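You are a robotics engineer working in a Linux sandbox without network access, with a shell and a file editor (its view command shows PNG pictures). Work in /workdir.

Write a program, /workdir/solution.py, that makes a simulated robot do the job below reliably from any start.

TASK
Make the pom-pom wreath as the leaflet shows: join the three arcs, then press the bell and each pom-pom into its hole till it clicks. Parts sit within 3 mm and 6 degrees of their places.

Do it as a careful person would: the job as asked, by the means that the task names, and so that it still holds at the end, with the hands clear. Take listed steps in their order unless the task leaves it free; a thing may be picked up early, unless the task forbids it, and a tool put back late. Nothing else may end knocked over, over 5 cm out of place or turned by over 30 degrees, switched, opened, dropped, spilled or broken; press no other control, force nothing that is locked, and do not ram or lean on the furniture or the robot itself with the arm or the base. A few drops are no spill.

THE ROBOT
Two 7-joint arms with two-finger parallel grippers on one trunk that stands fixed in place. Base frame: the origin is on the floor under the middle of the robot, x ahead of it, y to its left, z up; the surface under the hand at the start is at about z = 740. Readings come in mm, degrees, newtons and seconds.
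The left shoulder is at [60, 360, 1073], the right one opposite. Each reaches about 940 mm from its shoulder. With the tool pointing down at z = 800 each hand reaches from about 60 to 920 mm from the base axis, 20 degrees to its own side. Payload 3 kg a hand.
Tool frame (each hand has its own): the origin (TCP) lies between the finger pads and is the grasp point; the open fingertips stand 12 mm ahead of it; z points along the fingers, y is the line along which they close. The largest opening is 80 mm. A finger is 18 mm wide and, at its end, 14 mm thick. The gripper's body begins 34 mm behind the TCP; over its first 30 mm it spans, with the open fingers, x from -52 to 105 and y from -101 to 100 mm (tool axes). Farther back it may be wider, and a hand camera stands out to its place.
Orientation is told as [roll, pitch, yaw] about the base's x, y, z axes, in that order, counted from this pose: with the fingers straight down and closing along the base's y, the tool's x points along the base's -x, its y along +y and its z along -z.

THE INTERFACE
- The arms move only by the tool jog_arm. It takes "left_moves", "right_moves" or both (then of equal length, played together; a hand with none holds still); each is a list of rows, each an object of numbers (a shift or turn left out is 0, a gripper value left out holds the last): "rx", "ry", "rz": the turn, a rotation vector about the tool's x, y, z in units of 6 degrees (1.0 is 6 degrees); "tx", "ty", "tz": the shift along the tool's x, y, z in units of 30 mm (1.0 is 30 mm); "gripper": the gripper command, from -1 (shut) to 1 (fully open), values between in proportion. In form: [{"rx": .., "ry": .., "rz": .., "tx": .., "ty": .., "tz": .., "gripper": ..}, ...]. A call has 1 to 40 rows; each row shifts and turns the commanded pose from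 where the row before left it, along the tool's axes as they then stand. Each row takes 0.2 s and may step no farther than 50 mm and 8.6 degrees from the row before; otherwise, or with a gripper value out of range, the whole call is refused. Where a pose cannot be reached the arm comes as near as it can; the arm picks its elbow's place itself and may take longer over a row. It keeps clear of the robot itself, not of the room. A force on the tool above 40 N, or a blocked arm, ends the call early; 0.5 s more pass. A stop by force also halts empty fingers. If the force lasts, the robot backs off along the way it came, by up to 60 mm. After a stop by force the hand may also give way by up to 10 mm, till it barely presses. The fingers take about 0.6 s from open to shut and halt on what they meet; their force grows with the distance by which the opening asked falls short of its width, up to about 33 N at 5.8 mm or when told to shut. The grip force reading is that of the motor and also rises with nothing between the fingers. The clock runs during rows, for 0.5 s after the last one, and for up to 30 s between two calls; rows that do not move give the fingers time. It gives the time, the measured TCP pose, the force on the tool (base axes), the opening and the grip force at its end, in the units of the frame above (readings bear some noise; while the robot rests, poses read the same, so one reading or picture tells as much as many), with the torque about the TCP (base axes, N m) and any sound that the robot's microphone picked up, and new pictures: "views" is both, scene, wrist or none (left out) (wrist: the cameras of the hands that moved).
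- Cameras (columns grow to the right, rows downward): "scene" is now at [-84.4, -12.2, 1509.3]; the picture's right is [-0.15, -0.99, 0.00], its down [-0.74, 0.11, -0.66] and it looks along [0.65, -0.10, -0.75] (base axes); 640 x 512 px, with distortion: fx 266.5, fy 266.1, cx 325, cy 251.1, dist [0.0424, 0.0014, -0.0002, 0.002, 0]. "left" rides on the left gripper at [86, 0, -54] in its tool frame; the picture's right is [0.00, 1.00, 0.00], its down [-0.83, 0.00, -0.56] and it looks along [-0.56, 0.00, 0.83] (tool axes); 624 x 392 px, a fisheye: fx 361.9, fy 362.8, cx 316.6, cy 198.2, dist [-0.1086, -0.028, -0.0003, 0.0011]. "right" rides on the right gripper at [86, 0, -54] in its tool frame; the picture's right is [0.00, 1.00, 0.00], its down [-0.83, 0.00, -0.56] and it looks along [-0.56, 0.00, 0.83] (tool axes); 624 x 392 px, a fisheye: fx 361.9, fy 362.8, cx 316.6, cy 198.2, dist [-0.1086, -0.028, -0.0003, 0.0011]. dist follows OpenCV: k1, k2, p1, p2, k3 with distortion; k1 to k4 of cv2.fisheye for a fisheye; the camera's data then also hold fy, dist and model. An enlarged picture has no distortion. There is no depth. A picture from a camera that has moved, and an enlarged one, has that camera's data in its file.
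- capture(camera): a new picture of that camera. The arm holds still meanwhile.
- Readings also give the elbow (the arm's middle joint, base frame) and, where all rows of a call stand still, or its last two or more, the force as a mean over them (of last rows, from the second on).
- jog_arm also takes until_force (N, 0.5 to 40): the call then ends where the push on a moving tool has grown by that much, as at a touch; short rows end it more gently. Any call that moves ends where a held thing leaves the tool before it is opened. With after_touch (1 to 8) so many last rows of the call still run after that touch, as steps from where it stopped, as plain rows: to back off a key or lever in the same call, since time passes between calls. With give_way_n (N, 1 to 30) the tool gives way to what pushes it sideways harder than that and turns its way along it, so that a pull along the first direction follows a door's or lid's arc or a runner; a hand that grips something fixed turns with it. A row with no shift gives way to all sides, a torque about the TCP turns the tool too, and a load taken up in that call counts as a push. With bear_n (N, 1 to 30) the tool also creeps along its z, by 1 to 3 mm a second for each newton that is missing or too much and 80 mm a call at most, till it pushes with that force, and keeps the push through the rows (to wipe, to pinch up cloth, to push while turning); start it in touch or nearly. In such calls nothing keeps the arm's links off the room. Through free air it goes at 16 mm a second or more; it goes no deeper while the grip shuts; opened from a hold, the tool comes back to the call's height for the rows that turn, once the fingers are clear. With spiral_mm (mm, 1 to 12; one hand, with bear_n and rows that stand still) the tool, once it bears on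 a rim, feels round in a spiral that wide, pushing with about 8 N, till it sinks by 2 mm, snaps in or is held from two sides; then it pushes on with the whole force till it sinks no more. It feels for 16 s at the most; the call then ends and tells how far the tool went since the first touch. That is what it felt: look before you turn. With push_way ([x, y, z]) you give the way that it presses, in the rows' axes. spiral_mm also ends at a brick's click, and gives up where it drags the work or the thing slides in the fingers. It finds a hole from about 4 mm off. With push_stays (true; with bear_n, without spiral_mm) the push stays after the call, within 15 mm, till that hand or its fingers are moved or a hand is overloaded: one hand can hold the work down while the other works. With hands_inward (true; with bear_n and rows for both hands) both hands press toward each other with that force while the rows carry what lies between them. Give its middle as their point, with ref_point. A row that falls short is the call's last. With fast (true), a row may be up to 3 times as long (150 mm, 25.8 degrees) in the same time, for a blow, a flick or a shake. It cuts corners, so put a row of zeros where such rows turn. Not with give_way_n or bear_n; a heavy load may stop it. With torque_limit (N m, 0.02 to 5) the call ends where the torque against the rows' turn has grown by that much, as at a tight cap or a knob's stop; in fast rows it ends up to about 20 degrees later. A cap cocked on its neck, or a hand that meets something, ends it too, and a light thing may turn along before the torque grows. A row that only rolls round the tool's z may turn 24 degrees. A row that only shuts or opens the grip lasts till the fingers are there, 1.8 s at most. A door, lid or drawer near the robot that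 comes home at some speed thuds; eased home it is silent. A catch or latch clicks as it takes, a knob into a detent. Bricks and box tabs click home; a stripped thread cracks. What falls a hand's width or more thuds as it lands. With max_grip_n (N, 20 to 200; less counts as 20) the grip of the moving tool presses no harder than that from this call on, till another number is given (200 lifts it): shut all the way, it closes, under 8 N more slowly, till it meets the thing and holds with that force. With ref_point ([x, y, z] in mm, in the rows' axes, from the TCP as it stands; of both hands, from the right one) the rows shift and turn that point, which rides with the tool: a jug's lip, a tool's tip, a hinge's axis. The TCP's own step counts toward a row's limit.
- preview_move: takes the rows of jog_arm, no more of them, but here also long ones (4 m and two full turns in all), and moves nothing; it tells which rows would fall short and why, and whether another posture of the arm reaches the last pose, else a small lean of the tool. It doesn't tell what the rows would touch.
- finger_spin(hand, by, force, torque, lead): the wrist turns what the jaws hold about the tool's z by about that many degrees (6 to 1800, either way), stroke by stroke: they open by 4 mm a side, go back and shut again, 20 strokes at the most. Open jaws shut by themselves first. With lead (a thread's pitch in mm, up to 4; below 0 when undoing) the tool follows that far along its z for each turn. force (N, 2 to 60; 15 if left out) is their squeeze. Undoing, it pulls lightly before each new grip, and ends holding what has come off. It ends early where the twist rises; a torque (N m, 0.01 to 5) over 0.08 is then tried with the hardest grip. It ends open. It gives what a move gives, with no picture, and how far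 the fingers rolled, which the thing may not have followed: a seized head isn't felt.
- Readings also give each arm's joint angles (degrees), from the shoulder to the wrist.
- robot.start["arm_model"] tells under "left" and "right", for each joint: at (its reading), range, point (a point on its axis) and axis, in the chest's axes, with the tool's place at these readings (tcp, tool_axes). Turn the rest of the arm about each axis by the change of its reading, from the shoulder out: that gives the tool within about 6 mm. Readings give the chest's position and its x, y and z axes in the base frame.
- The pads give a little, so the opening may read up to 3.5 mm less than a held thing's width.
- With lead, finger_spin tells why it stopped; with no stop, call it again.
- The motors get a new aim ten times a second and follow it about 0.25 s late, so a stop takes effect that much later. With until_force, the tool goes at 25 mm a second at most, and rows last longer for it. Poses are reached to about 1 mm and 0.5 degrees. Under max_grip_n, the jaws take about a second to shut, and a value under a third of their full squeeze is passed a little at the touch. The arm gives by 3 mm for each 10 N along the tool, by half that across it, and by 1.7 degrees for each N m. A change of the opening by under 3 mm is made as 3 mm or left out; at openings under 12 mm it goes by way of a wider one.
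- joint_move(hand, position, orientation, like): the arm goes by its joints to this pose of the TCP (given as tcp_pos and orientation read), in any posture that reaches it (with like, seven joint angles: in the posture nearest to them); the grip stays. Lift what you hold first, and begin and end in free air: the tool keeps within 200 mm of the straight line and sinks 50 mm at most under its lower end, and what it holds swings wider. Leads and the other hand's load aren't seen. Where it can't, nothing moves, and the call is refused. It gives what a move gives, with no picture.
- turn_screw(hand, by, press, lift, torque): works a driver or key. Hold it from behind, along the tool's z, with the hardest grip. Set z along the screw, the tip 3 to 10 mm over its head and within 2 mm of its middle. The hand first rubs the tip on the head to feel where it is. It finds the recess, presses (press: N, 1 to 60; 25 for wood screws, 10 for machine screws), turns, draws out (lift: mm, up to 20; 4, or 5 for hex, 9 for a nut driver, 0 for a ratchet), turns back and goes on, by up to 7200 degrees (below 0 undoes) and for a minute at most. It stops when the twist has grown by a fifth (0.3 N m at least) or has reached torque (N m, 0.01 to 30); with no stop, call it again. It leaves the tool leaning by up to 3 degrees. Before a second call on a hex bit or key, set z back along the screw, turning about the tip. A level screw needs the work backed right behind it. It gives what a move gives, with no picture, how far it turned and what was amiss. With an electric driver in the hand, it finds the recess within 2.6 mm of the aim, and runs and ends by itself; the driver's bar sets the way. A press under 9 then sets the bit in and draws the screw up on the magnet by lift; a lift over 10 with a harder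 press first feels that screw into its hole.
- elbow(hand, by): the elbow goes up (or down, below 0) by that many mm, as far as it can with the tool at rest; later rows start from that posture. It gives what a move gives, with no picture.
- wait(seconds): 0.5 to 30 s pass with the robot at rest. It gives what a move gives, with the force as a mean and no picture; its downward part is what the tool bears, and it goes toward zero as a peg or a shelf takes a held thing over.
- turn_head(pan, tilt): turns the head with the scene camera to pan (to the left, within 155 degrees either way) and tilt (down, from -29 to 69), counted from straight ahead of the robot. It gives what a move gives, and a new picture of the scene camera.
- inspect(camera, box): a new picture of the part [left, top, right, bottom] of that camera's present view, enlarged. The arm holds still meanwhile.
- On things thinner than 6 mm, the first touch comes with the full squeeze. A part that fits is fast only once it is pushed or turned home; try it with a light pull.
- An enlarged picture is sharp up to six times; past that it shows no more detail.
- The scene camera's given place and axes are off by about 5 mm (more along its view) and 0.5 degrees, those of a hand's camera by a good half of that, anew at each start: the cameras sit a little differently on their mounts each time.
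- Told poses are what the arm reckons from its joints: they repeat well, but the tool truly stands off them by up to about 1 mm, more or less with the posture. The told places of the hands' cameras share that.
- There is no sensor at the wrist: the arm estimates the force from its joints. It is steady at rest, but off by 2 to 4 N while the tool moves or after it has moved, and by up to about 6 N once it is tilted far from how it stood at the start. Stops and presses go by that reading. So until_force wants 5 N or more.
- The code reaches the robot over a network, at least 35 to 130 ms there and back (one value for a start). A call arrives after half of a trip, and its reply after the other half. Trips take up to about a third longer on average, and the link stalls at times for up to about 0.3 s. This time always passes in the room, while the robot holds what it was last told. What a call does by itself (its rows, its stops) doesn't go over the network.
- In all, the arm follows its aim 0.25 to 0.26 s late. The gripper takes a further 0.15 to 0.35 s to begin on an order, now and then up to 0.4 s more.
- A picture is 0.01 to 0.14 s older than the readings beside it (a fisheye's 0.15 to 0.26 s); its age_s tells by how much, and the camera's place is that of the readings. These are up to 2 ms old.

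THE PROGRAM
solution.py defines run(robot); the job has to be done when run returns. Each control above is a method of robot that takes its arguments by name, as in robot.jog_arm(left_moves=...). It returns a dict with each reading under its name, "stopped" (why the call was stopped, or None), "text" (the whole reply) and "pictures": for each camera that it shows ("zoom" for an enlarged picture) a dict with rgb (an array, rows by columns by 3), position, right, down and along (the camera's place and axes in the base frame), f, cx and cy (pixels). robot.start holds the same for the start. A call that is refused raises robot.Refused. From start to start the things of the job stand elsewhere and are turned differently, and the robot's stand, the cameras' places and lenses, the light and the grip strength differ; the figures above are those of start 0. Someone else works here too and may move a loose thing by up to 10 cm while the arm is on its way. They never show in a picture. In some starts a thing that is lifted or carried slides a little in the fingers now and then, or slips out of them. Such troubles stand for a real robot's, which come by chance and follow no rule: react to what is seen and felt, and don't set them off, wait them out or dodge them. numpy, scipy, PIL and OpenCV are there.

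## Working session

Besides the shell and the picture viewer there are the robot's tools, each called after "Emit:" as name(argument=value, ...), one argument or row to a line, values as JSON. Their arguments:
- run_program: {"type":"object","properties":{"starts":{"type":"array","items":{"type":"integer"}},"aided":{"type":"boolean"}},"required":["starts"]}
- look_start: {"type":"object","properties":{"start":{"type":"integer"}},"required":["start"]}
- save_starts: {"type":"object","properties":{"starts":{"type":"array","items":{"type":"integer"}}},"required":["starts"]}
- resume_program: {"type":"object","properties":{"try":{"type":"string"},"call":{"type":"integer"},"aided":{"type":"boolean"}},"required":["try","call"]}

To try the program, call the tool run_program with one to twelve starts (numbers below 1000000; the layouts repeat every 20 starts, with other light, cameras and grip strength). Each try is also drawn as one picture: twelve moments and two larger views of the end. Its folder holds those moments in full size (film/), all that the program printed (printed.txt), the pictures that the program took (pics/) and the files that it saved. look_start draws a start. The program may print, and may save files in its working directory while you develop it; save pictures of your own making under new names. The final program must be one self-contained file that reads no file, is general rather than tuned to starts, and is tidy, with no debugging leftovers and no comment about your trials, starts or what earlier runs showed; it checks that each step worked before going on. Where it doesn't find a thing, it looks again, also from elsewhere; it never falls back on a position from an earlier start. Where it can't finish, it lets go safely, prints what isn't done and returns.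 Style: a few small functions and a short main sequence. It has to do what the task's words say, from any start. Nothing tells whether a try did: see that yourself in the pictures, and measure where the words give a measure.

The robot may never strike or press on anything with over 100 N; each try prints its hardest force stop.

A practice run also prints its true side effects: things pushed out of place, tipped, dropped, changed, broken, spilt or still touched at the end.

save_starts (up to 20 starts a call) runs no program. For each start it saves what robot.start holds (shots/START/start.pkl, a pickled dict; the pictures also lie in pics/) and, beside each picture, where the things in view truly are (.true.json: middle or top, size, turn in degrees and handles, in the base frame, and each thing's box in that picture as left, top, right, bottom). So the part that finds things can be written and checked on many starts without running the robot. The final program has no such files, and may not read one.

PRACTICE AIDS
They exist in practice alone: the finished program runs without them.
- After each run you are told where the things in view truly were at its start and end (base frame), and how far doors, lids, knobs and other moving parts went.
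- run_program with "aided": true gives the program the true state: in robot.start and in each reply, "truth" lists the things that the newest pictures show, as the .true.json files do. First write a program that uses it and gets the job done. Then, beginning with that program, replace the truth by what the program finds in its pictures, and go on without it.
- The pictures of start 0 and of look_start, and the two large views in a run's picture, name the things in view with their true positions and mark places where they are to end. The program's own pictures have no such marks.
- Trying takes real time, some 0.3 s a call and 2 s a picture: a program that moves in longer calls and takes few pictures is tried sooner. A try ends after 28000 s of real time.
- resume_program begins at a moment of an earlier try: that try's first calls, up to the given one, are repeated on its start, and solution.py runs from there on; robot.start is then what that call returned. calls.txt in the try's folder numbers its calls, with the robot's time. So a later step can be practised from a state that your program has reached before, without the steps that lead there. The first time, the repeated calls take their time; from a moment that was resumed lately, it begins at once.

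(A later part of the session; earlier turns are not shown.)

```bash
cd /workdir && cat s3_close.py s4_rig.py s7_main.py
```

```text
# ---------------------------------------------------------------- close looks

ARC_FRAME_HOLES = HOLE_CIRCLE * heading(np.array([a + 120 * i for i in range(3) for a in ARC_HOLES]))


def fit_frame(view, frame, count, reach=12.0, tilt_slack=0.3, height_slack=1.0):
    """Refine the frame of an arc, or of joined ones, by its holes; also gives which of them show."""
    holes = ARC_FRAME_HOLES[:4 * count]
    middle = frame.to_base(holes.mean(0))
    found = find_holes(view, grid(middle, 130, 0.4, frame.axes[:, 0], frame.axes[:, 1]))
    gaps = np.linalg.norm(frame.to_base(holes)[:, None] - found, axis=-1)
    shown = np.flatnonzero((gaps < reach).any(1))
    if not len(shown):
        return frame, shown
    rays = unit(found[gaps[shown].argmin(1)] - view.at)
    pivot = frame.to_base(holes[shown].mean(0))

    def moved(values):
        spin = turn(values[3:])
        return Pose(pivot + values[:3] + spin @ (frame.at - pivot), spin @ frame.axes)

    def misfit(values):
        misses = np.cross(moved(values).to_base(holes[shown]) - view.at, rays)
        return np.concatenate([misses.ravel() / 0.15, values / [5, 5, height_slack, tilt_slack, tilt_slack, 3]])

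    fit = least_squares(misfit, np.zeros(6), loss="soft_l1")
    misses = np.linalg.norm(fit.fun[:-6].reshape(-1, 3), axis=1) * 0.15
    return moved(fit.x), shown[misses < 1.2]


def facing(view, middle, half, step):
    """A grid round a point that stands square to the line of sight, and the grid's axes."""
    ray = unit(middle - view.at)
    across = unit(np.cross(view.axes[1], ray))
    axes = np.array([across, np.cross(ray, across), ray])
    return grid(middle, half, step, *axes[:2]), axes


def patch(view, middle, half):
    """The appearance round a point at one pixel a millimetre, what is in view, and the axes."""
    plane, axes = facing(view, middle, half, 0.5)
    rgb, seen = view.sample(plane)
    seen = seen[::2, ::2]
    if seen.mean() < 0.2:
        return np.zeros((4,) + seen.shape, np.float32), seen, axes
    return appearance(cv2.GaussianBlur(rgb, (0, 0), 0.7)[::2, ::2], seen), seen, axes


def peak_of(score):
    """Where a smooth score peaks, between the pixels, counted from the middle."""
    near = score > score.max() - 0.3 * (score.max() - np.median(score))
    labels = ndimage.label(near)[0]
    weight = (score - score[near].min() + 1e-6) * (labels == labels.flat[score.argmax()])
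    return np.array(ndimage.center_of_mass(weight ** 2)) - len(score) // 2


def sight_ball(view, ball, reach):
    """The point, at the ball's distance, at which a view shows a ball of its kind; or None."""
    layers, seen, axes = patch(view, ball.at, reach + 32)
    mask = ball_masks(layers, 1.0)[ball.kind] & seen
    core, rim = disc(ball.radius - 3), disc(30) - np.pad(disc(25), 5)
    shown = match(seen, core / core.sum())
    score = match(mask, core / core.sum()) / (shown + 0.01) - match(mask, rim) / (match(seen, rim) + 1)
    score = (score * (shown > 0.6))[32:-32, 32:-32]
    if score.max() < 0.58:
        return None
    return centre_on_outline(view, replace(ball, at=ball.at + peak_of(score) @ axes[:2]), 5)


def centre_on_outline(view, ball, reach):
    """The point near a ball's middle round which a view shows an outline of its size."""
    layers, seen, axes = patch(view, ball.at, reach + 27)
    contrast = outline_contrast(layers, seen, ball.radius + FLUFF * (ball.kind != "bell"))
    return ball.at + peak_of(contrast[27:-27, 27:-27]) @ axes[:2]


def sight_held_ball(view, ball):
    """The point at which a view shows a ball in the other hand; there only its speckles tell a white one."""
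    if ball.kind != "white":
        return centre_on_outline(view, ball, 12)
    step = 0.5
    plane, axes = facing(view, ball.at, 39, step)
    logs = cv2.GaussianBlur(np.log(view.sample(plane)[0].mean(-1) + 10), (0, 0), 0.6)
    speckle = np.sqrt(abs(cv2.cornerMinEigenVal(logs, 5)))
    speckled = ramp(speckle / np.median(speckle[58:-58, 58:-58]), 0.3, 0.6)
    core = np.pad(disc(44), 10)
    rim = disc(54) - core
    score = match(speckled, core / core.sum() - 0.5 * rim / rim.sum())
    return ball.at + step * peak_of(score[54:-54, 54:-54]) @ axes[:2]


def outline_contrast(layers, seen, radius):
    """For each middle, how clearly a circle of that radius parts two different appearances."""
    ticks = np.arange(-26, 27)
    off, sector = np.hypot(ticks[:, None], ticks), np.arctan2(ticks[:, None], ticks) // (np.pi / 8)
    step = (off - radius) * np.exp(-(off - radius) ** 2 / 4)
    features = np.dstack([layers[0] / 0.03, layers[1] / 0.03, layers[2] / 0.3, layers[3] / 0.025])
    contrast = np.zeros(seen.shape)
    for i in range(-8, 8):
        inner, outer = (np.maximum(sign * step, 0) * (sector == i) for sign in (-1, 1))
        jump = np.linalg.norm(match(features, inner / inner.sum() - outer / outer.sum()), axis=-1)
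        contrast += np.log1p(jump) * (match(~seen, inner + outer) < 0.1)
    return contrast


def nearest_to_rays(sightings, height):
    """The point nearest to the lines of sight, drawn lightly to a likely height."""
    rows, wanted = [0.4 * UP], [[0.4 * height]]
    for origin, point, weight in sightings:
        ray = unit(point - origin)
        rows.append(weight * (np.eye(3) - np.outer(ray, ray)))
        wanted.append(rows[-1] @ origin)
    return np.linalg.lstsq(np.vstack(rows), np.concatenate(wanted), rcond=None)[0]


def spread_ways(count=1100):
    """Directions spread evenly over the sphere, but for those a resting peg cannot take."""
    rise = 1 - (2 * np.arange(count) + 1) / count
    ways = heading(np.arange(count) * 137.508) * np.sqrt(1 - rise ** 2)[:, None] + rise[:, None] * UP
    return ways[rise > -0.75]


PEG_WAYS = spread_ways()


def peg_cover(pixels, ways, radius, distance):
    """Which pixels round a ball its collar and peg cover, for each way; all in the axes of a patch."""
    side, away = np.hypot(ways[:, :1], ways[:, 1:2]) + 1e-6, ways[:, 2:]
    along, across = ways[:, :2] / side @ pixels.T, ways[:, [1, 0]] * np.float32([1, -1]) / side @ pixels.T
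    covered = np.zeros(along.shape, bool)
    for root, end, half in ((radius - 1.5, radius + COLLAR, 6.8), (radius, radius + PEG, 2.9)):
        scale = distance / (distance + end * away)
        chord = (half * scale) ** 2 - across ** 2
        bulge = np.sqrt(abs(chord)) * abs(away + end / distance * side ** 2)
        covered |= (chord > 0) & (along > root * side * scale - bulge) & (along < end * side * scale + bulge)
    return covered & ((away < 0) | (np.hypot(*pixels.T) > radius))


def peg_evidence(view, ball, wood, ways=PEG_WAYS):
    """How much of the wood colour round a ball a peg would explain, for each of the ways."""
    layers, seen, axes = patch(view, ball.at, 36)
    plane, _ = facing(view, ball.at, 36, 1.0)
    off = np.linalg.norm(plane - ball.at, axis=-1)
    behind = np.zeros(seen.shape, bool)
    for z in (TABLE + 1, ARC_TOP - 5, ARC_TOP, BLOCK_TOP):
        reach = (z - view.at[2]) / np.minimum(plane[..., 2:] - view.at[2], -1)
        behind |= height_at(wood, view.at + reach * (plane - view.at)) >= z
    masks = ball_masks(layers, 1.0)
    evidence = np.where(is_wood(*layers[:2]), ~behind | (off < ball.radius - 1), -0.7)
    evidence[(masks["red"] | masks["green"] | masks["bell"]) & (off > ball.radius + 2)] = 0
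    if ball.kind == "bell":  # its rim and the haloes of its glints have the tint of wood
        inside = off < ball.radius + 2
        brass = inside & (layers[0] > 0.95)
        glint = grown(layers[2] > np.median(layers[2][inside]) + 0.6, 3 * CELL)
        evidence[inside & (glint | (evidence > 0) & ~opened((evidence > 0) & ~brass, 2 * CELL))] = 0
        evidence[brass] = -0.7
    telling = seen & (evidence != 0) & (off < 37)
    pixels = (plane[telling] - ball.at) @ axes[:2].T
    distance = float(np.linalg.norm(ball.at - view.at))
    return peg_cover(np.float32(pixels), np.float32(ways @ axes.T), ball.radius, distance) @ evidence[telling]


def settle_peg(ball):
    """The peg's likeliest way from all evidence so far; it is sure if no other way comes close."""
    best = ball.evidence.max()
    likely = ball.evidence > best - max(0.15 * best, 6)
    near = likely & (PEG_WAYS @ PEG_WAYS[ball.evidence.argmax()] > np.cos(np.radians(16)))
    ball.peg = unit((ball.evidence[near] - ball.evidence[likely].min() + 1) @ PEG_WAYS[near])
    ball.peg_is_sure = bool(best > 20 and near.sum() >= 0.9 * likely.sum())


def observe(ball, view, scene, reach):
    """Add a view to what is known of a ball's place and its peg; tells whether it shows the ball."""
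    point = sight_ball(view, ball, reach)
    if point is None:
        return False
    if np.linalg.norm(point - ball.at) > 6:
        ball.sightings, ball.evidence = [], 0.0
    wood = scene.wood_heights()
    weight = (330 / np.linalg.norm(point - view.at)) ** 2
    ball.sightings.append((view.at, point, weight))
    ball.at = nearest_to_rays(ball.sightings, height_at(wood, point) + ball.radius)
    seen = replace(ball, at=view.at + unit(point - view.at) * np.linalg.norm(ball.at - view.at))
    ball.evidence = ball.evidence + weight * peg_evidence(view, seen, cv2.dilate(wood, disc(2)))
    settle_peg(ball)
    return True


def study_ball(ball, views, scene):
    """Refine a ball's place and find its peg, from the survey's nearest views."""
    views = [view for view in views if view.sample(grid(ball.at, 30, 15))[1].all()]
    for view in sorted(views, key=lambda view: np.linalg.norm(view.at - ball.at))[:4]:
        observe(ball, view, scene, 14)


def find_tip(view, ball):
    """The point at which a view shows the end of a held ball's peg against the bare table; or None."""
    step = 0.25
    plane, axes = facing(view, ball.tip, 17, step)
    rgb, seen = view.sample(plane)
    wood = is_wood(*tints(cv2.GaussianBlur(rgb, (0, 0), 1.5))) & seen
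    *sideways, away = axes @ ball.peg
    outward = unit(np.array(sideways))
    pixels = grid(np.zeros(3), 7, step)[..., :2]
    along, across = pixels @ outward, pixels @ [-outward[1], outward[0]]
    off = np.hypot(np.maximum(along, 0) / max(abs(away), 0.3), across) - PEG_WIDTH / 2
    edge = off * np.exp(-off ** 2 / 2) * (along > -2.5)
    inner, outer = np.maximum(-edge, 0), np.maximum(edge, 0)
    score = match(wood, inner / inner.sum() - outer / outer.sum())[28:-28, 28:-28]
    if score.max() < 0.6:
        return None
    return ball.tip + peak_of(np.maximum(score, 0.7 * score.max())) * step @ axes[:2]


# ---------------------------------------------------------------- the robot

ROW_SHIFT, ROW_TURN, MOST_ROWS = 48.0, 8.2, 40
CAMERA_AT = np.array([86.0, 0.0, -54.0])
ELBOW_ON_TOP = [-23, -8, 0, 140, 45, 77, -135]  # the joint angles of a parked arm


def shoulder(hand):
    return np.array([60.0, 360.0 * SIDE[hand], 1073.0])


def lean_and_yaw(hand, pose):
    """The tool's lean as a rotation vector, its yaw, and the yaw at which the wrist is mid-range."""
    along = pose.axes[:, 2]
    axis = np.cross(along, UP)
    lean = axis / (np.linalg.norm(axis) + 1e-9) * np.degrees(np.arccos(np.clip(-along[2], -1, 1)))
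    easiest = bearing(pose.at - shoulder(hand)) - 45 * SIDE[hand]
    yaw = bearing(-(turn(lean).T @ pose.axes)[:, 0])
    return lean, easiest + wrapped(yaw - easiest), easiest


def poses_between(hand, start, end, step=ROW_SHIFT):
    """Poses one row apart on a straight line; the yaw goes the way round that the wrist can."""
    (lean, yaw, _), (last_lean, last_yaw, _) = lean_and_yaw(hand, start), lean_and_yaw(hand, end)
    swing = np.linalg.norm(last_lean - lean)
    angle = np.hypot(abs(last_yaw - yaw) + 0.4 * swing, swing)
    count = int(np.ceil(max(np.linalg.norm(end.at - start.at) / step, angle / ROW_TURN, 1)))
    return [Pose(start.at + share * (end.at - start.at),
                 turn(lean + share * (last_lean - lean)) @ tool_axes(yaw + share * (last_yaw - yaw)))
            for share in np.arange(1, count + 1) / count]


def row_between(start, end):
    spin = Rotation.from_matrix(start.axes.T @ end.axes).as_rotvec(degrees=True)
    return dict(zip(("tx", "ty", "tz", "rx", "ry", "rz"), map(float, [*start.to_tool(end.at) / 30, *spin / 6])))


def finger_corners(pose, opening):
    """The corners of boxes round the pad and the shank of each finger."""
    boxes = (((-2, 17), (-6, 15)), ((-2, 30), (-36, 0)))
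    return [pose.to_base(np.array([[x, side * (opening / 2 + y), z] for x, y, z in product((-12, 12), *box)]))
            for side in (1, -1) for box in boxes]


class Rig:
    """Moves the hands, works the grips and takes pictures."""

    def __init__(self, robot):
        self.robot, self.state = robot, robot.start
        self.aim = {hand: self.pose(hand) for hand in HANDS}
        self.cameras = {hand: Camera() for hand in HANDS}
        self.load = dict.fromkeys(HANDS)
        self.sounds = ""

    def pose(self, hand):
        angles = Rotation.from_euler("xyz", self.state[hand + "_orientation"], degrees=True)
        return Pose(np.array(self.state[hand + "_tcp_pos"], float), angles.as_matrix() @ tool_axes(0))

    def opening(self, hand):
        return self.state[hand + "_grip_width"]

    def push(self, hand):
        return self.state[hand + "_ft_force"][2]

    def strayed(self, hand):
        """How far the upper arm is rolled; the elbow wanders as the arm works."""
        return abs(self.state[hand + "_joint angles"][2])

    def unwind(self, hand):
        with suppress(self.robot.Refused):
            self.state = self.robot.joint_move(hand=hand, position=self.state[hand + "_tcp_pos"],
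                                               orientation=self.state[hand + "_orientation"], like=ELBOW_ON_TOP)
            self.aim[hand] = self.pose(hand)

    def jog(self, rows, **options):
        try:
            self.state = self.robot.jog_arm(**{hand + "_moves": moves for hand, moves in rows.items()}, **options)
        except self.robot.Refused as refusal:
            self.aim.update({hand: self.pose(hand) for hand in rows})
            raise Setback(f"a move was refused: {refusal}") from None
        self.sounds += "".join(line for line in self.state["text"].splitlines() if line.startswith("heard"))
        if self.state["stopped"]:
            self.aim.update({hand: self.pose(hand) for hand in rows})
        return not self.state["stopped"]

    def try_move(self, paths, opening=None, rest=0, step=ROW_SHIFT, **options):
        """Take each hand through its poses; tells whether they got there without a stop."""
        rows = {}
        for hand, path in paths.items():
            poses = [self.aim[hand]]
            for goal in path:
                poses += poses_between(hand, poses[-1], goal, step)
            rows[hand] = [row_between(*pair) for pair in zip(poses, poses[1:])]
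            self.aim[hand] = poses[-1]
        for hand, width in (opening or {}).items():
            rows[hand][0]["gripper"] = width / 40 - 1
        count = max(map(len, rows.values())) + rest
        rows = {hand: moves + [{}] * (count - len(moves)) for hand, moves in rows.items()}
        return all(self.jog({hand: moves[first:first + MOST_ROWS] for hand, moves in rows.items()}, **options)
                   for first in range(0, count, MOST_ROWS))

    def move(self, paths, **options):
        if not self.try_move(paths, **options):
            raise Setback(f"the arm was stopped: {self.state['stopped']}")
        for hand in paths:
            if np.linalg.norm(self.pose(hand).at - self.aim[hand].at) > 20:
                self.aim[hand] = self.pose(hand)
                raise Setback(f"the {hand} hand fell short")

    def grip(self, hand, opening):
        """Open or shut the fingers; gives the opening that they came to."""
        self.jog({hand: [{"gripper": opening / 40 - 1}]})
        return self.opening(hand)

    def look(self, *hands):
        """Let hands come to rest in free air and take a picture from each."""
        self.jog({hand: [{}] * 2 for hand in hands}, views="wrist")
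        self.aim.update({hand: self.pose(hand) for hand in hands})
        return [View(self.state["pictures"][hand], self.cameras[hand],
                     finger_corners(self.pose(hand), self.opening(hand))) for hand in hands]


# ---------------------------------------------------------------- the job

PATIENCE = 10  # setbacks in a row at one step of the leaflet


def open_holes(scene):
    return [(kind, k) for kind, holes in LEAFLET for k in holes if k not in scene.filled]


def progress(scene):
    return len(scene.filled) + (scene.ring.count if scene.ring else 0)


def assemble(rig, scene):
    """Carry on with the leaflet's steps from wherever the work stands."""
    if scene.ring is None:
        lay_hanger(rig, scene)
    while scene.ring.count < 3:
        join_arc(rig, scene)
    for kind, k in open_holes(scene):
        fit_ball(rig, scene, kind, k)


def stand_clear(rig, scene):
    """Draw the hands back, lay down whatever they still hold, and park them."""
    if scene.fixed is None:
        return
    for hand in HANDS:
        if rig.pose(hand).at[2] < 950:
            rig.try_move({hand: [rig.aim[hand].backed(50)]}, step=15)
        if rig.opening(hand) < 2.5:
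            rig.load[hand] = None
    for hand in sorted(HANDS, key=lambda hand: rig.load[hand] is not None):
        if rig.load[hand] is not None:
            spot = free_spots(scene, [], hand, rig.pose(hand).at, abs(rig.load[hand]).max() + 25)[0]
            put_down(rig, scene, hand, Pose(at_height(spot, TABLE + 14), tool_axes(-45 * SIDE[hand])), 70)
        park(rig, scene, hand)


def report(scene):
    undone = ["the arcs are not all joined"] * (scene.ring is None or scene.ring.count < 3)
    undone += [f"hole {k} lacks its {NAME[kind]}" for kind, k in open_holes(scene)]
    undone += [f"the {NAME[scene.filled[k]]} in hole {k} did not click" for k in scene.unclicked]
    print("Not done: " + "; ".join(undone) + "." if undone else "The wreath is made.")


def run(robot):
    rig, scene, setbacks = Rig(robot), Scene(), []
    while open_holes(scene) and setbacks.count(progress(scene)) < PATIENCE:
        try:
            stand_clear(rig, scene)
            survey(rig, scene, 35 * heading(140.0 * len(setbacks)) * bool(setbacks))
            assemble(rig, scene)
        except Setback as setback:
            print(f"Setback: {setback}.")
            setbacks.append(progress(scene))
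    for _ in range(3):
        with suppress(Setback):
            stand_clear(rig, scene)
            break
    report(scene)
```

```bash
cd /workdir && cat s5_plan.py devlog.py dev.py; cat build.sh pl.sh; ls
```

```text
# ---------------------------------------------------------------- planning

MARGINS = (-np.inf, -10, 2, 4, 6, 8, 11)
RING_ROOM = 150.0  # kept free of loose things round the ring's middle


def lattice(step, *spans):
    ticks = [np.linspace(low, high, int(np.ceil((high - low) / step)) + 1) for low, high in spans]
    return np.stack(np.meshgrid(*ticks), -1).reshape(-1, 3)


# Points of the hand in its tool frame: the body, its rear, the camera and the wrist.
BODY = np.vstack([lattice(10, (-20, 20), (-101, 101), (-34, -34)), lattice(32, (-32, 32), (-101, 101), (-108, -50)),
                  lattice(12, (-52, -30), (-16, 16), (-45, -45)), lattice(12, (75, 111), (-13, 13), (-48, -48)),
                  lattice(40, (-52, 111), (-16, 16), (-82, -82)), 90 * heading(np.arange(0, 360, 20)) - 110 * UP])


@cache
def hand_points(opening):
    """The hand, with all the space that its fingers sweep as they shut."""
    half = opening / 2
    return np.vstack([BODY, lattice(5, (-9, 9), (-half - 14, half + 14), (12, 12)),
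                      lattice(10, (-10, 10), (-half - 19, half + 19), (-12, -12)),
                      lattice(10, (-10, 10), (-half - 26, half + 26), (-22, -22))])


class Room:
    """Tells how near the hand comes to the things on the table."""

    def __init__(self, scene, without=()):
        def roof(heights, margin):
            raised = np.where(heights > TABLE, heights, 0).astype(np.float32)
            return cv2.dilate(raised, disc(margin / CELL)) + 0.7 * margin

        heights = scene.heights(without)
        least = replace(scene, fixed=cv2.erode(scene.fixed, disc(-MARGINS[1] / CELL))).heights(without)
        self.failed_grips = scene.failed_grips
        self.roofs = np.array([roof(least, 0)] + [roof(heights, margin) for margin in MARGINS[2:]])

    def is_futile(self, pose):
        """Whether a grip much like this one has just failed twice."""
        return sum(level_distance(pose.at, other.at) < 15 and pose.angle_to(other) < 40
                   for other in self.failed_grips) >= 2

    def margin(self, poses, points):
        """Below zero, the hand fits only if the foreign things are that much smaller than guessed."""
        points = np.vstack([pose.to_base(points) for pose in poses])
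        if points[:, 2].min() < TABLE + 1.5:
            return MARGINS[0]
        return MARGINS[(height_at(self.roofs, points) < points[:, 2]).all(1).sum()]


def strain(hand, pose):
    """How awkward a pose is for an arm; infinite where it is out of reach."""
    reach = level_distance(pose.backed(200).at, shoulder(hand))
    _, yaw, easiest = lean_and_yaw(hand, pose)
    if not 330 < reach < 775 or abs(yaw - easiest) > 160 or pose.at[1] * SIDE[hand] < -200:
        return np.inf
    return ((reach - 520) / 170) ** 2 + ((yaw - easiest) / 110) ** 2


@dataclass
class Plan:
    """Poses that one hand is to take, with its fingers at that opening."""
    cost: float
    poses: list
    opening: float
    least_margin: float = 2
    hand: str = None


def choose(room, plans, hands=HANDS):
    """The best of the plans that a hand has room to follow, or None."""
    rated = [replace(plan, hand=hand, cost=plan.cost + sum(strain(hand, pose) for pose in plan.poses))
             for plan in plans for hand in hands]
    best = Plan(np.inf, [], 0)
    for plan in sorted(rated, key=lambda plan: plan.cost):
        if plan.cost - MARGINS[-1] >= best.cost:
            break
        poses = [pose.backed(distance) for pose in plan.poses for distance in (0, 15, 40, 80)]
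        margin = room.margin(poses, hand_points(plan.opening))
        if margin >= plan.least_margin and plan.cost - margin < best.cost and not room.is_futile(plan.poses[0]):
            best = replace(plan, cost=plan.cost - margin)
    return best if best.poses else None


def peg_pinches(ball):
    """The fingers stand across the peg, just clear of its collar, with the camera at the peg's end."""
    rise = np.degrees(np.arcsin(ball.peg[2]))
    if ball.peg_is_sure and -13 < rise < 40:
        axes = tool_axes(bearing(ball.peg) + 180, rise if rise > 13 else 0)
        pose = Pose(ball.at + axes[:, 0] * (ball.radius + PEG + 1.5), axes).backed(2)
        yield from (Plan(cost, [pose], opening) for cost, opening in ((0, 24), (2, 16)))


def ball_grips(ball):
    """Grips across the ball, best those that leave it easy to lay level; at need, from the peg's tip to its back."""
    peg = ball.peg if ball.peg_is_sure else np.zeros(3)
    for yaw, pitch, roll, back in product(range(0, 360, 10), (0, 12, -12, 25, -25), (0, 15, -15), (1, 7)):
        axes = tool_axes(yaw, pitch, roll)
        forward, across, down = peg @ axes
        cost = (abs(pitch) + 2 * abs(roll)) / 10 + back / 6
        if abs(across) < 0.72:
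            levelling = np.degrees(np.arctan2(down, abs(forward))) * np.sign(forward)
            cost += 5 * abs(across) + max(-levelling - 15, levelling - 40, 0) / 5
            for extra, play in ((0, 11), (3, 6)):
                yield Plan(cost + extra, [Pose(ball.at, axes).backed(back)], 2 * ball.radius + play, MARGINS[1])
        elif abs(across) > 0.92:
            pose = Pose((ball.tip + ball.at - ball.radius * np.sign(across) * axes[:, 1]) / 2, axes).backed(back)
            yield Plan(cost + 10 + 60 * (1 - abs(across)), [pose], 2 * ball.radius + PEG + 10, MARGINS[1])


def ball_releases(held, spots):
    """Ways to put a ball, given in the tool frame, down with its peg level and open to a pinch."""
    for (rank, spot), yaw, pitch in product(enumerate(spots), range(0, 360, 30), range(-20, 41, 5)):
        axes = tool_axes(yaw, pitch)
        pose = Pose(at_height(spot, TABLE + held.radius + 0.5) - axes @ held.at, axes)
        laid = held.moved_by(pose)
        rise = np.degrees(np.arcsin(laid.peg[2])) * held.peg_is_sure
        pinches = islice(peg_pinches(replace(laid, peg=heading(bearing(laid.peg)))), 1)
        yield Plan(rank + abs(rise) / 2 + abs(pitch) / 20, [pose] + [pinch.poses[0] for pinch in pinches],
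                   2 * held.radius + 14)


def close_views(ball):
    """The sides from which a ball has been seen from near by."""
    return [unit(origin - point) for origin, point, weight in ball.sightings if weight > 2]


def ball_views(ball):
    """Poses to look at a ball from; best those from a side that it has not been seen from."""
    for yaw, pitch in product(range(0, 360, 30), (-10, 10, 25)):
        pose = Pose(ball.at, tool_axes(yaw, pitch)).backed(90)
        side = unit(pose.to_base(CAMERA_AT) - ball.at)
        yield Plan(12 * max([side @ other for other in close_views(ball)], default=0) + pitch / 15, [pose], 50)


def arc_grips(arc, goals, senses=(1, -1)):
    """Grips across an arc, each with the pose that puts it at one of the goals."""
    places = [along for along in range(-42, 43, 7) if not arc.has_loop or abs(along - LOOP_ANGLE) > 14]
    for along, sense, goal in product(places, senses, goals):
        grip = Pose(at_height(arc.point(along), TABLE + 14), tool_axes(arc.angle + along + 90 * sense))
        release = goal.frame @ arc.frame.inverse() @ grip
        for cost, opening, shift in ((0, 62, 0), (2.5, 52, 0), (3, 62, -6), (3, 62, 6)):
            yield Plan(cost + abs(along) / 7, [grip.shifted(shift * grip.axes[:, 1]), release], opening)


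def free_spots(scene, without, hand, near, room_wanted):
    """A few places on the bare table, off the ring's site, that are handy for that hand; best first."""
    points = table_plane(TABLE)
    free = depth_in((scene.heights(without) <= TABLE) & (level_distance(points, scene.site.centre) > RING_ROOM))
    reach = level_distance(points, shoulder(hand))
    cost = ((reach - 500) / 90) ** 2 + level_distance(points, near) / 150 + np.maximum(room_wanted - free, 0) / 3
    cost[(points[..., 1] * SIDE[hand] < -100) | (abs(points[..., 1]) > 520) | (free < room_wanted / 2)] = np.inf
    spots = []
    while len(spots) < 4 and np.isfinite(cost.min()):
        spots.append(points[np.unravel_index(cost.argmin(), MAP_SHAPE)])
        cost[level_distance(points, spots[-1]) < 50] = np.inf
    if not spots:
        raise Setback("there is no free place on the table")
    return spots


def gap_to(arc, points):
    """About how far the nearest of the points lies outside an arc."""
    angles = np.clip(wrapped(bearing(points - arc.centre) - arc.angle), -55, 60)
    return level_distance(points, arc.point(angles)).min() - (OUTER - INNER) / 2


def choose_site(scene, hanger):
    """Where to build the ring: in easy reach of both hands, and with little to clear away."""
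    clearance = depth_in((scene.fixed <= TABLE) & ~footprint(scene.blocks))

    def cost(site):
        reach = max(level_distance(site.centre, shoulder(hand)) for hand in HANDS)
        balls = sum(level_distance(ball.at, site.centre) < RING_ROOM + 20 for ball in scene.balls)
        plain = [arc.outline() for arc in scene.arcs if arc is not hanger]
        arcs = sum(gap_to(site, outline) < 30 for outline in plain)
        arcs += all(gap_to(Arc(site.centre, site.angle + 120), outline) < 30 for outline in plain)
        crowding = max(RING_ROOM + 10 - height_at(clearance, site.centre), 0)
        return (max(reach - 540, 0) / 50) ** 2 + balls + 4 * arcs + crowding / 3 + abs(wrapped(site.angle - 30)) / 200

    sites = [Arc(np.array([x, y, ARC_TOP]), angle, has_loop=True)
             for x, y, angle in product(range(410, 620, 20), range(-100, 101, 20), range(30, 360, 60))]
    stay = replace(hanger)
    return min(sites + [stay] * bool(hanger.centre[0] > 400), key=lambda site: cost(site) - 3 * (site is stay))


def route(room, hand, start, goal, points):
    """Up, across at the lowest height that leaves room, and down."""
    for z in (860, 900, 950, 1000, 1050):
        rise, fall = (Pose(at_height(pose.at, max(z, pose.at[2])), pose.axes) for pose in (start, goal))
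        if room.margin(poses_between(hand, rise, fall, 25), points) == MARGINS[-1]:
            break
    return [pose for pose in (rise, fall) if pose.at[2] > (start if pose is rise else goal).at[2] + 1] + [goal]


def insertions(held, ring, k):
    """Poses that seat a held ball in a hole, with the fingers shutting about along the ring's radius."""
    hole = ring.hole(k)
    for side, twist in product((90, -90), (0, 12, -12)):
        axes = tool_axes(bearing(hole - ring.centre) + side + twist)
        peg = axes @ held.peg
        axes = turn(unit(np.cross(UP, peg) + 1e-9) * np.degrees(np.arccos(-peg[2]))) @ axes
        yield Plan(abs(twist) / 6, [Pose(hole - UP * SEAT_DEPTH - axes @ held.tip, axes)], 2 * held.radius + 10)


# ================= DEV ONLY =================
import pickle, time, traceback, os, zlib
np.set_printoptions(precision=1, suppress=True, linewidth=200)
LOG = open('log.txt', 'w'); TILES = []; G = {}
def L(*a):
    print('%6.1f c%d' % (G['rig'].state['time_s'], G.get('calls', 0)), *a, file=LOG, flush=True)
def tile(view, b, text, half=42, step=0.6):
    P, ax = facing(view, b.at, half, step); rgb, seen = view.sample(P); im = np.ascontiguousarray(np.clip(rgb*np.where(seen,1,.75)[...,None], 0, 255).astype(np.uint8)); n = len(im)//2; D = np.linalg.norm(b.at-view.at)
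    for a in range(0,360,20): cv2.ellipse(im, (n*16, n*16), (int(b.radius/step*16),)*2,0,a,a+6, (0, 0, 255), 1, cv2.LINE_AA, 4)
    m = b.peg*(b.radius+12)@ax.T; m = m[:2]*D/(D+m[2])/step
    cv2.circle(im, (int(round(n+m[1])), int(round(n+m[0]))), 1, (0, 160, 0) if b.peg_is_sure else (255, 0, 255), -1)
    cv2.putText(im, text, (2, 11), 0, .38, (255, 255, 0), 1); cv2.putText(im, '%.0f' % G['rig'].state['time_s'], (2, 136), 0, .38, (255, 255, 0), 1)
    TILES.append(im)
def save_tiles():
    if TILES:
        T = TILES+[TILES[0]*0]*(-len(TILES) % 10)
        cv2.imwrite('tiles.png', np.vstack([np.hstack(T[i:i+10]) for i in range(0, len(T), 10)])[..., ::-1])
def wrap(name, after=None, before=None):
    f = globals()[name]
    def g(*a, **k):
        if before: before(*a, **k)
        G['in'] = G.get('in', []) + [name]
        try: r = f(*a, **k)
        finally: G['in'] = G['in'][:-1]
        if after: after(r, *a, **k)
        return r
    globals()[name] = g
def eul(p): return Rotation.from_matrix(p.axes@tool_axes(0).T).as_euler('xyz', degrees=True)
def el(b): return np.degrees(np.arcsin(b.peg[2]))
def dump(tag, *things):
    pickle.dump(plain(things), open('d_%s_%04d_c%d.pkl' % (tag, G['rig'].state['time_s'], G.get('calls', 0)), 'wb'))
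def plain(x):
    if isinstance(x, View): return ('View', dict(x.picture), plain(x.camera), x.clear)
    if isinstance(x, (Ball, Arc, Pose, Scene, Camera)): return (type(x).__name__, {k: plain(v) for k, v in vars(x).items()})
    if isinstance(x, (list, tuple)): return [plain(v) for v in x]
    if isinstance(x, dict): return {k: plain(v) for k, v in x.items()}
    return x
def b_obs(ball, view, scene, reach):
    G['was'] = ball.at.copy(), ball.peg.copy()
    if reach > 20: G['pre'] = plain((ball, view, scene.wood_heights().astype(np.uint16)))
def a_obs(r, ball, view, scene, reach):
    if reach > 20:
        L('  observe', ball.kind, r, ball.at, 'moved', ball.at-G['was'][0], 'peg %.0f el %.0f' % (bearing(ball.peg), el(ball)), 'turned %.0f' % np.degrees(np.arccos(np.clip(ball.peg@G['was'][1], -1, 1))), ball.peg_is_sure, '%.0f' % np.max(ball.evidence))
        tile(view, ball, 'obs el%.0f z%.0f' % (el(ball), ball.at[2]) if r else 'NOT SEEN')
        tr = [x for x in G['rig'].state.get('truth', []) if ball.kind in x['name'] and np.linalg.norm(x['centre']-ball.at) < 20]
        if tr: L('     truth', tr[0]['centre'], 'el', tr[0]['tilt']-90, 'err', ball.at+6*ball.peg-tr[0]['centre'])
        if tr or not r or not ball.peg_is_sure: open('d_obs_%04d.pkz' % G['rig'].state['time_s'], 'wb').write(zlib.compress(pickle.dumps(G['pre']+[tr]), 1))
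wrap('observe', a_obs, b_obs)
def a_sight(r, view, ball):
    if G['in'][-1:] == ['hand_over']:
        L('  taker sees', None if r is None else (r-ball.at)); tile(view, ball if r is None else replace(ball, at=r), 'take' if r is not None else 'take NONE'); dump('take', view, ball)
wrap('sight_held_ball', a_sight)
def a_tip(r, view, ball):
    h = [h for h in HANDS if G['rig'].cameras[h] is view.camera][0]; inv = G['rig'].pose(h).inverse(); dump('tip', view, ball, G['rig'].pose(h))
    if r is None: L('  tip NONE'); tile(view, ball, 'tip NONE'); return
    L('  tip', h, inv.to_base(r), 'off', inv.to_base(r)-inv.to_base(ball.tip)); tile(view, replace(ball, at=ball.at+r-ball.tip), 'tip')
wrap('find_tip', a_tip)
def a_fit(r, view, frame, count, *a, **k):
    f, shown = r; hs = ARC_FRAME_HOLES[:4*count]; m = hs[shown].mean(0) if len(shown) else hs.mean(0)
    L('  fit', ''.join(G['in'][-1:]), count, shown, 'moved', f.to_base(m)-frame.to_base(m), Rotation.from_matrix(f.axes@frame.axes.T).as_rotvec(degrees=True))
    if 'find_hole' not in G['in']: dump('fit', view, frame, count)
wrap('fit_frame', a_fit)
wrap('grasp', lambda r, rig, scene, plan, thing, *width: L('  grasped', plan.hand, r.at, eul(r), 'err', r.at-plan.poses[0].at, 'w', rig.opening(plan.hand), 'cost %.0f' % plan.cost))
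def a_survey(r, rig, scene, sway):
    L('survey', [(np.round(a.centre[:2]).tolist(), round(float(a.angle)), a.count, a.has_loop) for a in scene.all_arcs()], ' '.join('%s%d,%d%s' % (b.kind[0], *b.at[:2], '' if b.peg_is_sure else '?') for b in scene.balls))
    dump('scene', scene, [rig.cameras[h] for h in HANDS])
wrap('survey', a_survey)
wrap('choose_site', lambda r, *a: L('site', r.centre, r.angle))
for n in ('lay_hanger', 'join_arc', 'hand_over', 'stand_clear', 'carry_arc', 'find_hole', 'look_at_ring', 'look_at_arc'):
    wrap(n, before=(lambda *a, n=n, **k: L(n)) if n in ('lay_hanger', 'join_arc', 'stand_clear', 'carry_arc') else None)
wrap('join_arc', before=lambda rig, scene: dump('state', scene, [rig.cameras[h] for h in HANDS]))
def b_lower(rig, hand, pose): G['seat'] = pose
wrap('lower_arc', before=b_lower)
wrap('fit_ball', before=lambda rig, scene, kind, k: (L('fit_ball', kind, k), dump('state', scene, [rig.cameras[h] for h in HANDS]), save_tiles()))
wrap('lay_ball_aside', before=lambda rig, scene, b: L(' aside', b.kind, b.at, 'el %.0f' % el(b), b.peg_is_sure))
def b_press(rig, hand, pose): G['seat'] = pose; G['hand'] = hand
wrap('press', lambda r, rig, hand, pose: (L('  press', r, 'yaw %.0f' % eul(pose)[2]), G.__setitem__('miss', G.get('miss', 0)+(not r))), b_press)
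_jog = Rig.jog
def jog(self, rows, **o):
    G['calls'] = G.get('calls', 0)+1
    r = _jog(self, rows, **o); s = self.state
    extra = ['touch' if 'changed by as much' in l else l[:150] for l in s['text'].split('\n') if not l.startswith(('left_', 'right_', 'chest', 'head', 'time_s')) and 'joints allow' not in l and l.strip() and 'picture' not in l and 'stops so far' not in l]
    h = list(rows)[0]; where = G['in'][-1] if G.get('in') else ''
    if (extra or s['stopped'] or where == 'lower_arc' or where == 'press') and not (extra == ['touch'] and where == 'lay_ball_aside'):
        L('   jog', where, h, (self.pose(h).at-G['seat'].at) if where in ('press', 'lower_arc') else self.pose(h).at, Rotation.from_matrix(self.pose(h).axes@G['seat'].axes.T).as_rotvec(degrees=True) if where in ('press', 'lower_arc') else '', 'F', s[h+'_ft_force'], 'w', s[h+'_grip_width'], extra or s['stopped'] or '')
    J = G.setdefault('joints', []); J.append([s['time_s']]+list(s['left_joint angles'])+list(s['right_joint angles'])+list(s['left_elbow'])+list(s['right_elbow']))
    return r
Rig.jog = jog
_unwind = Rig.unwind
def unwind(self, hand):
    G['calls'] = G.get('calls', 0)+1; was = self.state[hand+'_joint angles'][:3]; _unwind(self, hand)
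    if abs(was[2]) > 60 or self.strayed(hand) > 15 or self.state['stopped']: L('  unwind', hand, was, self.state[hand+'_joint angles'][:3], self.state['stopped'] or '')
Rig.unwind = unwind
_init = Rig.__init__
def init(self, robot): _init(self, robot); G['rig'] = self
Rig.__init__ = init
_sb = Setback.__init__
def sbinit(self, *a):
    _sb(self, *a); L('SETBACK', *a, G.get('in')); G['nsb'] = G.get('nsb', 0)+1
    if G['nsb'] > int(DEV_MAX_SETBACKS): raise SystemError('too many setbacks: %s' % a)
Setback.__init__ = sbinit
def unplain(x):
    if isinstance(x, tuple):
        o = object.__new__(globals()[x[0]]); vars(o).update({k: unplain(v) for k, v in x[1].items()}); return o
    if isinstance(x, list): return [unplain(v) for v in x]
    if isinstance(x, dict): return {k: unplain(v) for k, v in x.items()}
    return x
if 'RESUME' in globals():
    import base64, zlib
    _scene, _cams = unplain(pickle.loads(zlib.decompress(base64.b64decode(RESUME))))
    if _scene.ring: _scene.site = _scene.ring
    for k, v in vars(Scene()).items(): vars(_scene).setdefault(k, v)
    _Scene, _survey, _stand = Scene, survey, stand_clear
    def init2(self, robot): init(self, robot); self.cameras = dict(zip(HANDS, _cams)); G['calls'] = RESUME_CALL
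    Rig.__init__ = init2
    def survey(rig, scene, sway):
        if scene.fixed is None:
            vars(scene).update(vars(_scene))
            if 'EXPERIMENT' in globals(): EXPERIMENT(rig, scene); raise SystemError('too many setbacks: experiment over')
        else: _survey(rig, scene, sway)
_run = run
def run(robot):
    try: _run(robot)
    except Exception:
        e = traceback.format_exc(); L(e.splitlines()[-1] if 'too many setb' in e else e); print(e.splitlines()[-1][:150])
    finally:
        save_tiles(); np.save('joints.npy', np.array(G.get('joints', []))); print('time', G['rig'].state['time_s'], 'misses', G.get('miss', 0))
# offline helpers
import glob, json, time, pickle, sys
import camlib
from camlib import truth
for _f in sorted(glob.glob('s[1-7]_*.py')): exec(compile(open(_f).read(),_f,'exec'))
def show(im,name='a',s=1):
    im=np.asarray(im)
    if im.dtype==bool: im=im*255
    im=np.clip(im,0,255).astype(np.uint8)
    if s!=1: im=cv2.resize(im,None,fx=s,fy=s,interpolation=cv2.INTER_AREA)
    cv2.imwrite(f'v/{name}.png',im[...,::-1] if im.ndim==3 else im)
MOUNT=np.array([[0,1,0],[-0.8275,0,-0.5615],[-0.5615,0,0.8275]])
def toolpose(p):
    A=np.array([p['right'],p['down'],p['along']]); R=A.T@MOUNT
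    return Pose(p['position']-R@np.array([86,0,-54.]),R)
def finger_corners(pose,width):
    out=[]
    for s in (1,-1):
        for (y0,y1),(z0,z1) in (((0,15),(-6,13)),((0,28),(-36,-2))):
            out.append(pose.to_base(np.array([[x,s*(width/2+y),z] for x in (-13,13) for y in (y0-3,y1+3) for z in (z0,z1+3)])))
    return out
def load_survey(run,n=12):
    cams={h:Camera() for h in HANDS}
    return [View(p,cams[p['cam']],finger_corners(toolpose(p),2)) for p in camlib.survey(run)[:n]],cams
def true_balls(s):
    out=[]
    for t in truth(s):
        k=[k for k in RADIUS if k in t['name']]
        if k and ('pom' in t['name'] or 'bell' in t['name']):
            tl=np.radians(t['tilt']); d=heading(t['yaw'])*np.sin(tl)-UP*np.cos(tl)
            out.append(Ball(k[0],np.array(t['centre'])-6*d,d))
    return out
def true_arcs(s):
    out=[]
    for t in truth(s):
        if 'arc' in t['name']:
            h='hanger' in t['name']; a=t['yaw']+90
            out.append(Arc(at_height(np.array(t['centre'])-(79.25 if h else 69.75)*heading(a),ARC_TOP),a,1,h))
    return out
def true_blocks(s):
    return [(np.array(t['centre']),t['yaw']) for t in truth(s) if 'block' in t['name']]
COL={'bell':(220,180,0),'red':(220,0,0),'green':(0,130,0),'white':(255,255,255)}
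def px(p,k=0.5): return np.rint(np.stack([(600-p[...,1])*k,(1000-p[...,0])*k],-1)).astype(np.int32)
def plot(s,k=0.5):
    im=np.full((int(800*k),int(1200*k),3),150,np.uint8)
    for c,yaw in true_blocks(s):
        cv2.fillPoly(im,[px(c+np.array([60*a*heading(yaw)+92.5*b*heading(yaw+90) for a,b in((1,1),(1,-1),(-1,-1),(-1,1))]),k)],(160,120,60))
    for a in true_arcs(s):
        cv2.fillPoly(im,[px(a.outline(),k)],(230,190,130))
        if a.has_loop: cv2.fillPoly(im,[px(a.loop(),k)],(220,0,0))
    for b in true_balls(s):
        cv2.circle(im,tuple(px(b.at,k).tolist()),int(b.radius*k),COL[b.kind],-1); cv2.line(im,tuple(px(b.at,k).tolist()),tuple(px(b.at+32*b.peg,k).tolist()),(0,0,0),2)
    cv2.putText(im,str(s),(5,20),0,.7,(0,0,0),2)
    return im
def calibrated(s):
    V,cams=load_survey(f'010_start{s}')
    for h,(a,b,c) in pickle.load(open(f'v/cal{s}.pkl','rb')).items(): cams[h].shift,cams[h].twist,cams[h].grey=a,b,c
    return V
def draw_scene(sc):
    H=sc.heights(); im=np.dstack([np.clip(60+(H-TABLE)*3,0,255),np.clip(60+(H-TABLE)*1.5,0,255),np.clip(60+(H-TABLE)*.7,0,255)]).astype(np.uint8)
    c=lambda p:tuple(np.rint(to_cells(p)[::-1]).astype(int).tolist())
    for b in sc.balls:
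        cv2.circle(im,c(b.at),6,COL[b.kind],-1)
        if b.peg is not None: cv2.line(im,c(b.at),c(b.at+32*b.peg),(0,255,255) if b.peg_is_sure else (0,0,255),1)
    for a in sc.all_arcs():
        if a.has_loop: cv2.fillPoly(im,[np.rint(to_cells(a.loop())[:,::-1]).astype(np.int32)],(255,0,255))
    return im[::-1,::-1]
def ball_tile(view,b,half=40,step=0.6):
    P,ax=facing(view,b.at,half,step); rgb,_=view.sample(P); im=np.ascontiguousarray(np.clip(rgb,0,255).astype(np.uint8)); n=len(im)//2; D=np.linalg.norm(b.at-view.at)
    cv2.circle(im,(n*16,n*16),int(b.radius/step*16),(0,0,255),1,cv2.LINE_AA,4)
    if b.peg is not None:
        m=b.peg*(b.radius+12)@ax.T; m=m[:2]*D/(D+m[2])/step
        cv2.circle(im,(int(n+m[1]),int(n+m[0])),3,(0,255,0) if b.peg_is_sure else (255,0,255),-1)
        cv2.putText(im,'%d z%.0f %d'%(np.degrees(np.arcsin(b.peg[2])),b.at[2],np.max(b.evidence)),(2,12),0,.42,(255,255,0),1)
    return im
def unplain(x):
    if isinstance(x,tuple) and x[0]=='View':
        v=View(x[1],unplain(x[2])); v.clear=x[3]; return v
    if isinstance(x,tuple):
        o=object.__new__(globals()[x[0]]); vars(o).update({k:unplain(v) for k,v in x[1].items()}); return o
    if isinstance(x,list): return [unplain(v) for v in x]
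    if isinstance(x,dict): return {k:unplain(v) for k,v in x.items()}
    return x
def undump(run,name): return unplain(pickle.load(open(glob.glob(f'runs/{run}*/d_{name}*.pkl')[0],'rb')))
def fit_pic(view,frame,count,**k):
    im=np.ascontiguousarray(view.picture['rgb']*np.where(view.clear,1,.7)[...,None]).astype(np.uint8); H=ARC_FRAME_HOLES[:4*count]
    f,shown=fit_frame(view,frame,count,**k)
    for p in view.project(frame.to_base(H)): cv2.circle(im,tuple(np.rint(p).astype(int).tolist()),2,(0,0,255),-1)
    for i,p in enumerate(view.project(f.to_base(H))): cv2.circle(im,tuple(np.rint(p).astype(int).tolist()),12,(0,255,0) if i in shown else (255,0,0),1)
    return im
np.set_printoptions(precision=2, suppress=True, linewidth=200)
def survey_of(run,first=0):
    sc,cams=undump(run,'scene'); cams=dict(zip(HANDS,cams))
    V=[View(p,cams[p['cam']],finger_corners(toolpose(p),2)) for p in camlib.survey(run)[first:first+12]]
    return V,sc
def layers_pic(V):
    high,_=fuse(V,BLOCK_TOP,3.0); low,seen=fuse(V,746,0.5)
    a=np.dstack([128+200*low[0],128+200*low[1],128+100*low[2]]); b=np.dstack([255*is_wood(*low[:2]),255*is_wood(*high[:2]),255*(low[1]>0.35)])
    return np.vstack([a[::-1,::-1],b[::-1,::-1]])
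#!/bin/sh
# build.sh            -> final program
# build.sh N [exp.py] -> program with dev logging, stops after N setbacks
if [ -n "$1" ]; then (cat s[1-7]_*.py; echo "DEV_MAX_SETBACKS = $1"; [ -n "$2" ] && cat $2; cat devlog.py) > solution.py; else cat s[1-7]_*.py > solution.py; fi
python3 -m py_compile solution.py && wc -l solution.py
#!/bin/sh
# compact press log
for r in "$@"; do echo $r; grep -E 'jog press|  press|fit_ball|  tip|SETB|find_hole|taker sees' runs/$r/log.txt | sed -E 's/ +/ /g; s/jog press (left|right)//; s/\] \[[^]]*\] F \[[^,]*,[^,]*, ([^]]*)\] w [0-9.]*/]F\1/; s/heard: //; s/fit find_hole 3 //; s/moved (\[[^]]*\]).*/mv\1/; s/tip (left|right) \[[^]]*\]/\1/;s/\[.stopped in row[^:]*: /STOP /' | awk '/fit_ball [a-z]* [0-9]/{printf "\n%s %s %s %s:", $1,$2,$4,$5; next}/press/{printf " =%s;",$4; next}{ $1="";$2=""; printf "%s", $0}' | sed -E 's/ +/ /g'; echo; done
__pycache__
build.sh
camlib.py
dev.py
devlog.py
devrun.py
e1.py
e2.py
e3.py
exp.py
exp_survey.py
lib0.py
lib1.py
mont.py
pics
pl.sh
resume.py
runs
s1_base.py
s2_survey.py
s3_close.py
s4_rig.py
s5_plan.py
s6_skills.py
s7_main.py
shots
solution.py
start0
sub.py
t1.py
t10.py
t11.py
t12.py
t13.py
t14.py
t15.py
t16.py
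t17.py
t18.py
t19.py
t2.py
t20.py
t21.py
t22.py
t23.py
t24.py
t25.py
t26.py
t27.py
t3.py
t4.py
t5.py
t6.py
t7.py
t8.py
t9.py
truth.py
v
```

```bash
cd /workdir && grep -nE 'survey|SETB|fit_ball|aside|jog (go|park|travel|look|grasp|close|stand| )' runs/029_start44/log.txt | cut -c1-260 | head -120
```

```text
2:  28.9 c13 survey [([673.0, -212.0], 266, 1, False), ([590.0, -133.0], 34, 1, True), ([536.0, -71.0], 112, 1, False)] b590,-310 r566,289 r767,-405 g601,312 g493,-537 g673,-167 w532,-45 w472,-396? w586,15 w452,-42?
5:  28.9 c13  aside white [532.1 -45.2 760.4] el -3 True
9:  74.7 c24  aside white [452.8 -42.7 772.1] el -43 False
14:  92.8 c34  aside green [ 673.7 -167.5  766. ] el 10 True
22: 134.5 c56  aside white [586.4  16.  771.7] el 5 True
34: 190.2 c84  aside bell [ 590.4 -310.9  756.9] el 2 True
41: 228.0 c102    jog grasp right [ 636.4 -292.5  764.1]  F [0.9, -1.8, 2.2] w 62.4 ['touch']
42: 228.0 c102 SETBACK the arm was stopped: stopped in row 8 (right hand): the force on the tool changed by as much as was asked; the commanded pose now lies on the row's line, as far along as the tool got ['join_arc', 'join_arc', 'grasp']
44: 263.7 c118 survey [([619.0, -224.0], 266, 1, False), ([410.0, -41.0], 152, 2, True)] b648,-186 r566,289 r766,-404 g602,312 g457,-308 g492,-536 w495,-237 w555,387 w472,-396 w561,-192 w593,564? w723,-514
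55: 328.7 c137 fit_ball bell 0
66: 372.4 c163 fit_ball red 4
67: 372.4 c163  aside red [566.5 289.6 760.3] el -29 True
84: 444.7 c205 fit_ball red 8
85: 444.7 c205  aside red [ 766.6 -405.   760.3] el -4 True
102: 512.4 c246 fit_ball green 2
116: 560.8 c277 fit_ball green 6
126: 609.2 c302 fit_ball green 10
140: 663.9 c334 fit_ball white 1
152: 718.3 c362 fit_ball white 3
162: 760.9 c387 fit_ball white 5
172: 804.7 c412 fit_ball white 7
183: 856.8 c440 fit_ball white 9
193: 909.7 c467 fit_ball white 11
195: 914.6 c469 SETBACK the white pom-pom is not where it was seen ['fit_ball']
197: 948.1 c485 survey [([414.0, -44.0], 150, 3, True)] w402,8?
198: 948.1 c485 fit_ball white 11
199: 948.1 c485  aside white [402.   8. 760.] el 0 False
201: 962.6 c487 SETBACK the white pom-pom is not where it was seen ['fit_ball', 'lay_ball_aside']
203: 995.7 c502 survey [([414.0, -44.0], 150, 3, True)] w770,690? w958,146?
204: 995.7 c502 fit_ball white 11
205: 995.7 c502  aside white [770. 690. 760.] el 0 False
207:1013.0 c504    jog lay_ball_aside left [ 753.6  711.2 1025.1]  F [-2.4, 1.0, 7.5] w 46.2 ['stopped in row 13 (left hand): the force on the tool passed its limit at 60 N (the readings are from after the stop); the commanded pose is now the me']
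208:1013.0 c504 SETBACK the arm was stopped: stopped in row 13 (left hand): the force on the tool passed its limit at 60 N (the readings are from after the stop); the commanded pose is now the measured one ['fit_ball', 'lay_ball_aside']
210:1041.0 c518 survey [([414.0, -44.0], 150, 3, True)] w972,164?
211:1041.0 c518 fit_ball white 11
212:1041.0 c518  aside white [972. 164. 760.] el 0 False
213:1041.0 c518  aside white [972. 164. 760.] el 0 False
214:1041.0 c518  aside white [972. 164. 760.] el 0 False
215:1041.0 c518  aside white [972. 164. 760.] el 0 False
216:1041.0 c518  aside white [972. 164. 760.] el 0 False
217:1041.0 c518  aside white [972. 164. 760.] el 0 False
218:1041.0 c518  aside white [972. 164. 760.] el 0 False
219:1041.0 c518  aside white [972. 164. 760.] el 0 False
220:1041.0 c518 SETBACK the peg of a white pom-pom cannot be reached ['fit_ball']
222:1080.2 c531 survey [([414.0, -44.0], 150, 3, True)] w648,-532 w404,10? w954,166?
223:1080.2 c531 fit_ball white 11
224:1080.2 c531  aside white [ 648.9 -533.   760. ] el 0 True
234:1144.2 c557 SETBACK there is no room over the hole ['fit_ball']
236:1150.2 c560    jog stand_clear left [562.1 309.5 772. ]  F [-0.1, -1.0, 1.4] w 38.6 ['touch']
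237:1185.7 c576 survey [([414.0, -44.0], 150, 3, True)] w592,266 w774,686?
238:1185.7 c576 fit_ball white 11
239:1185.7 c576  aside white [592.6 266.9 760.3] el 52 True
```

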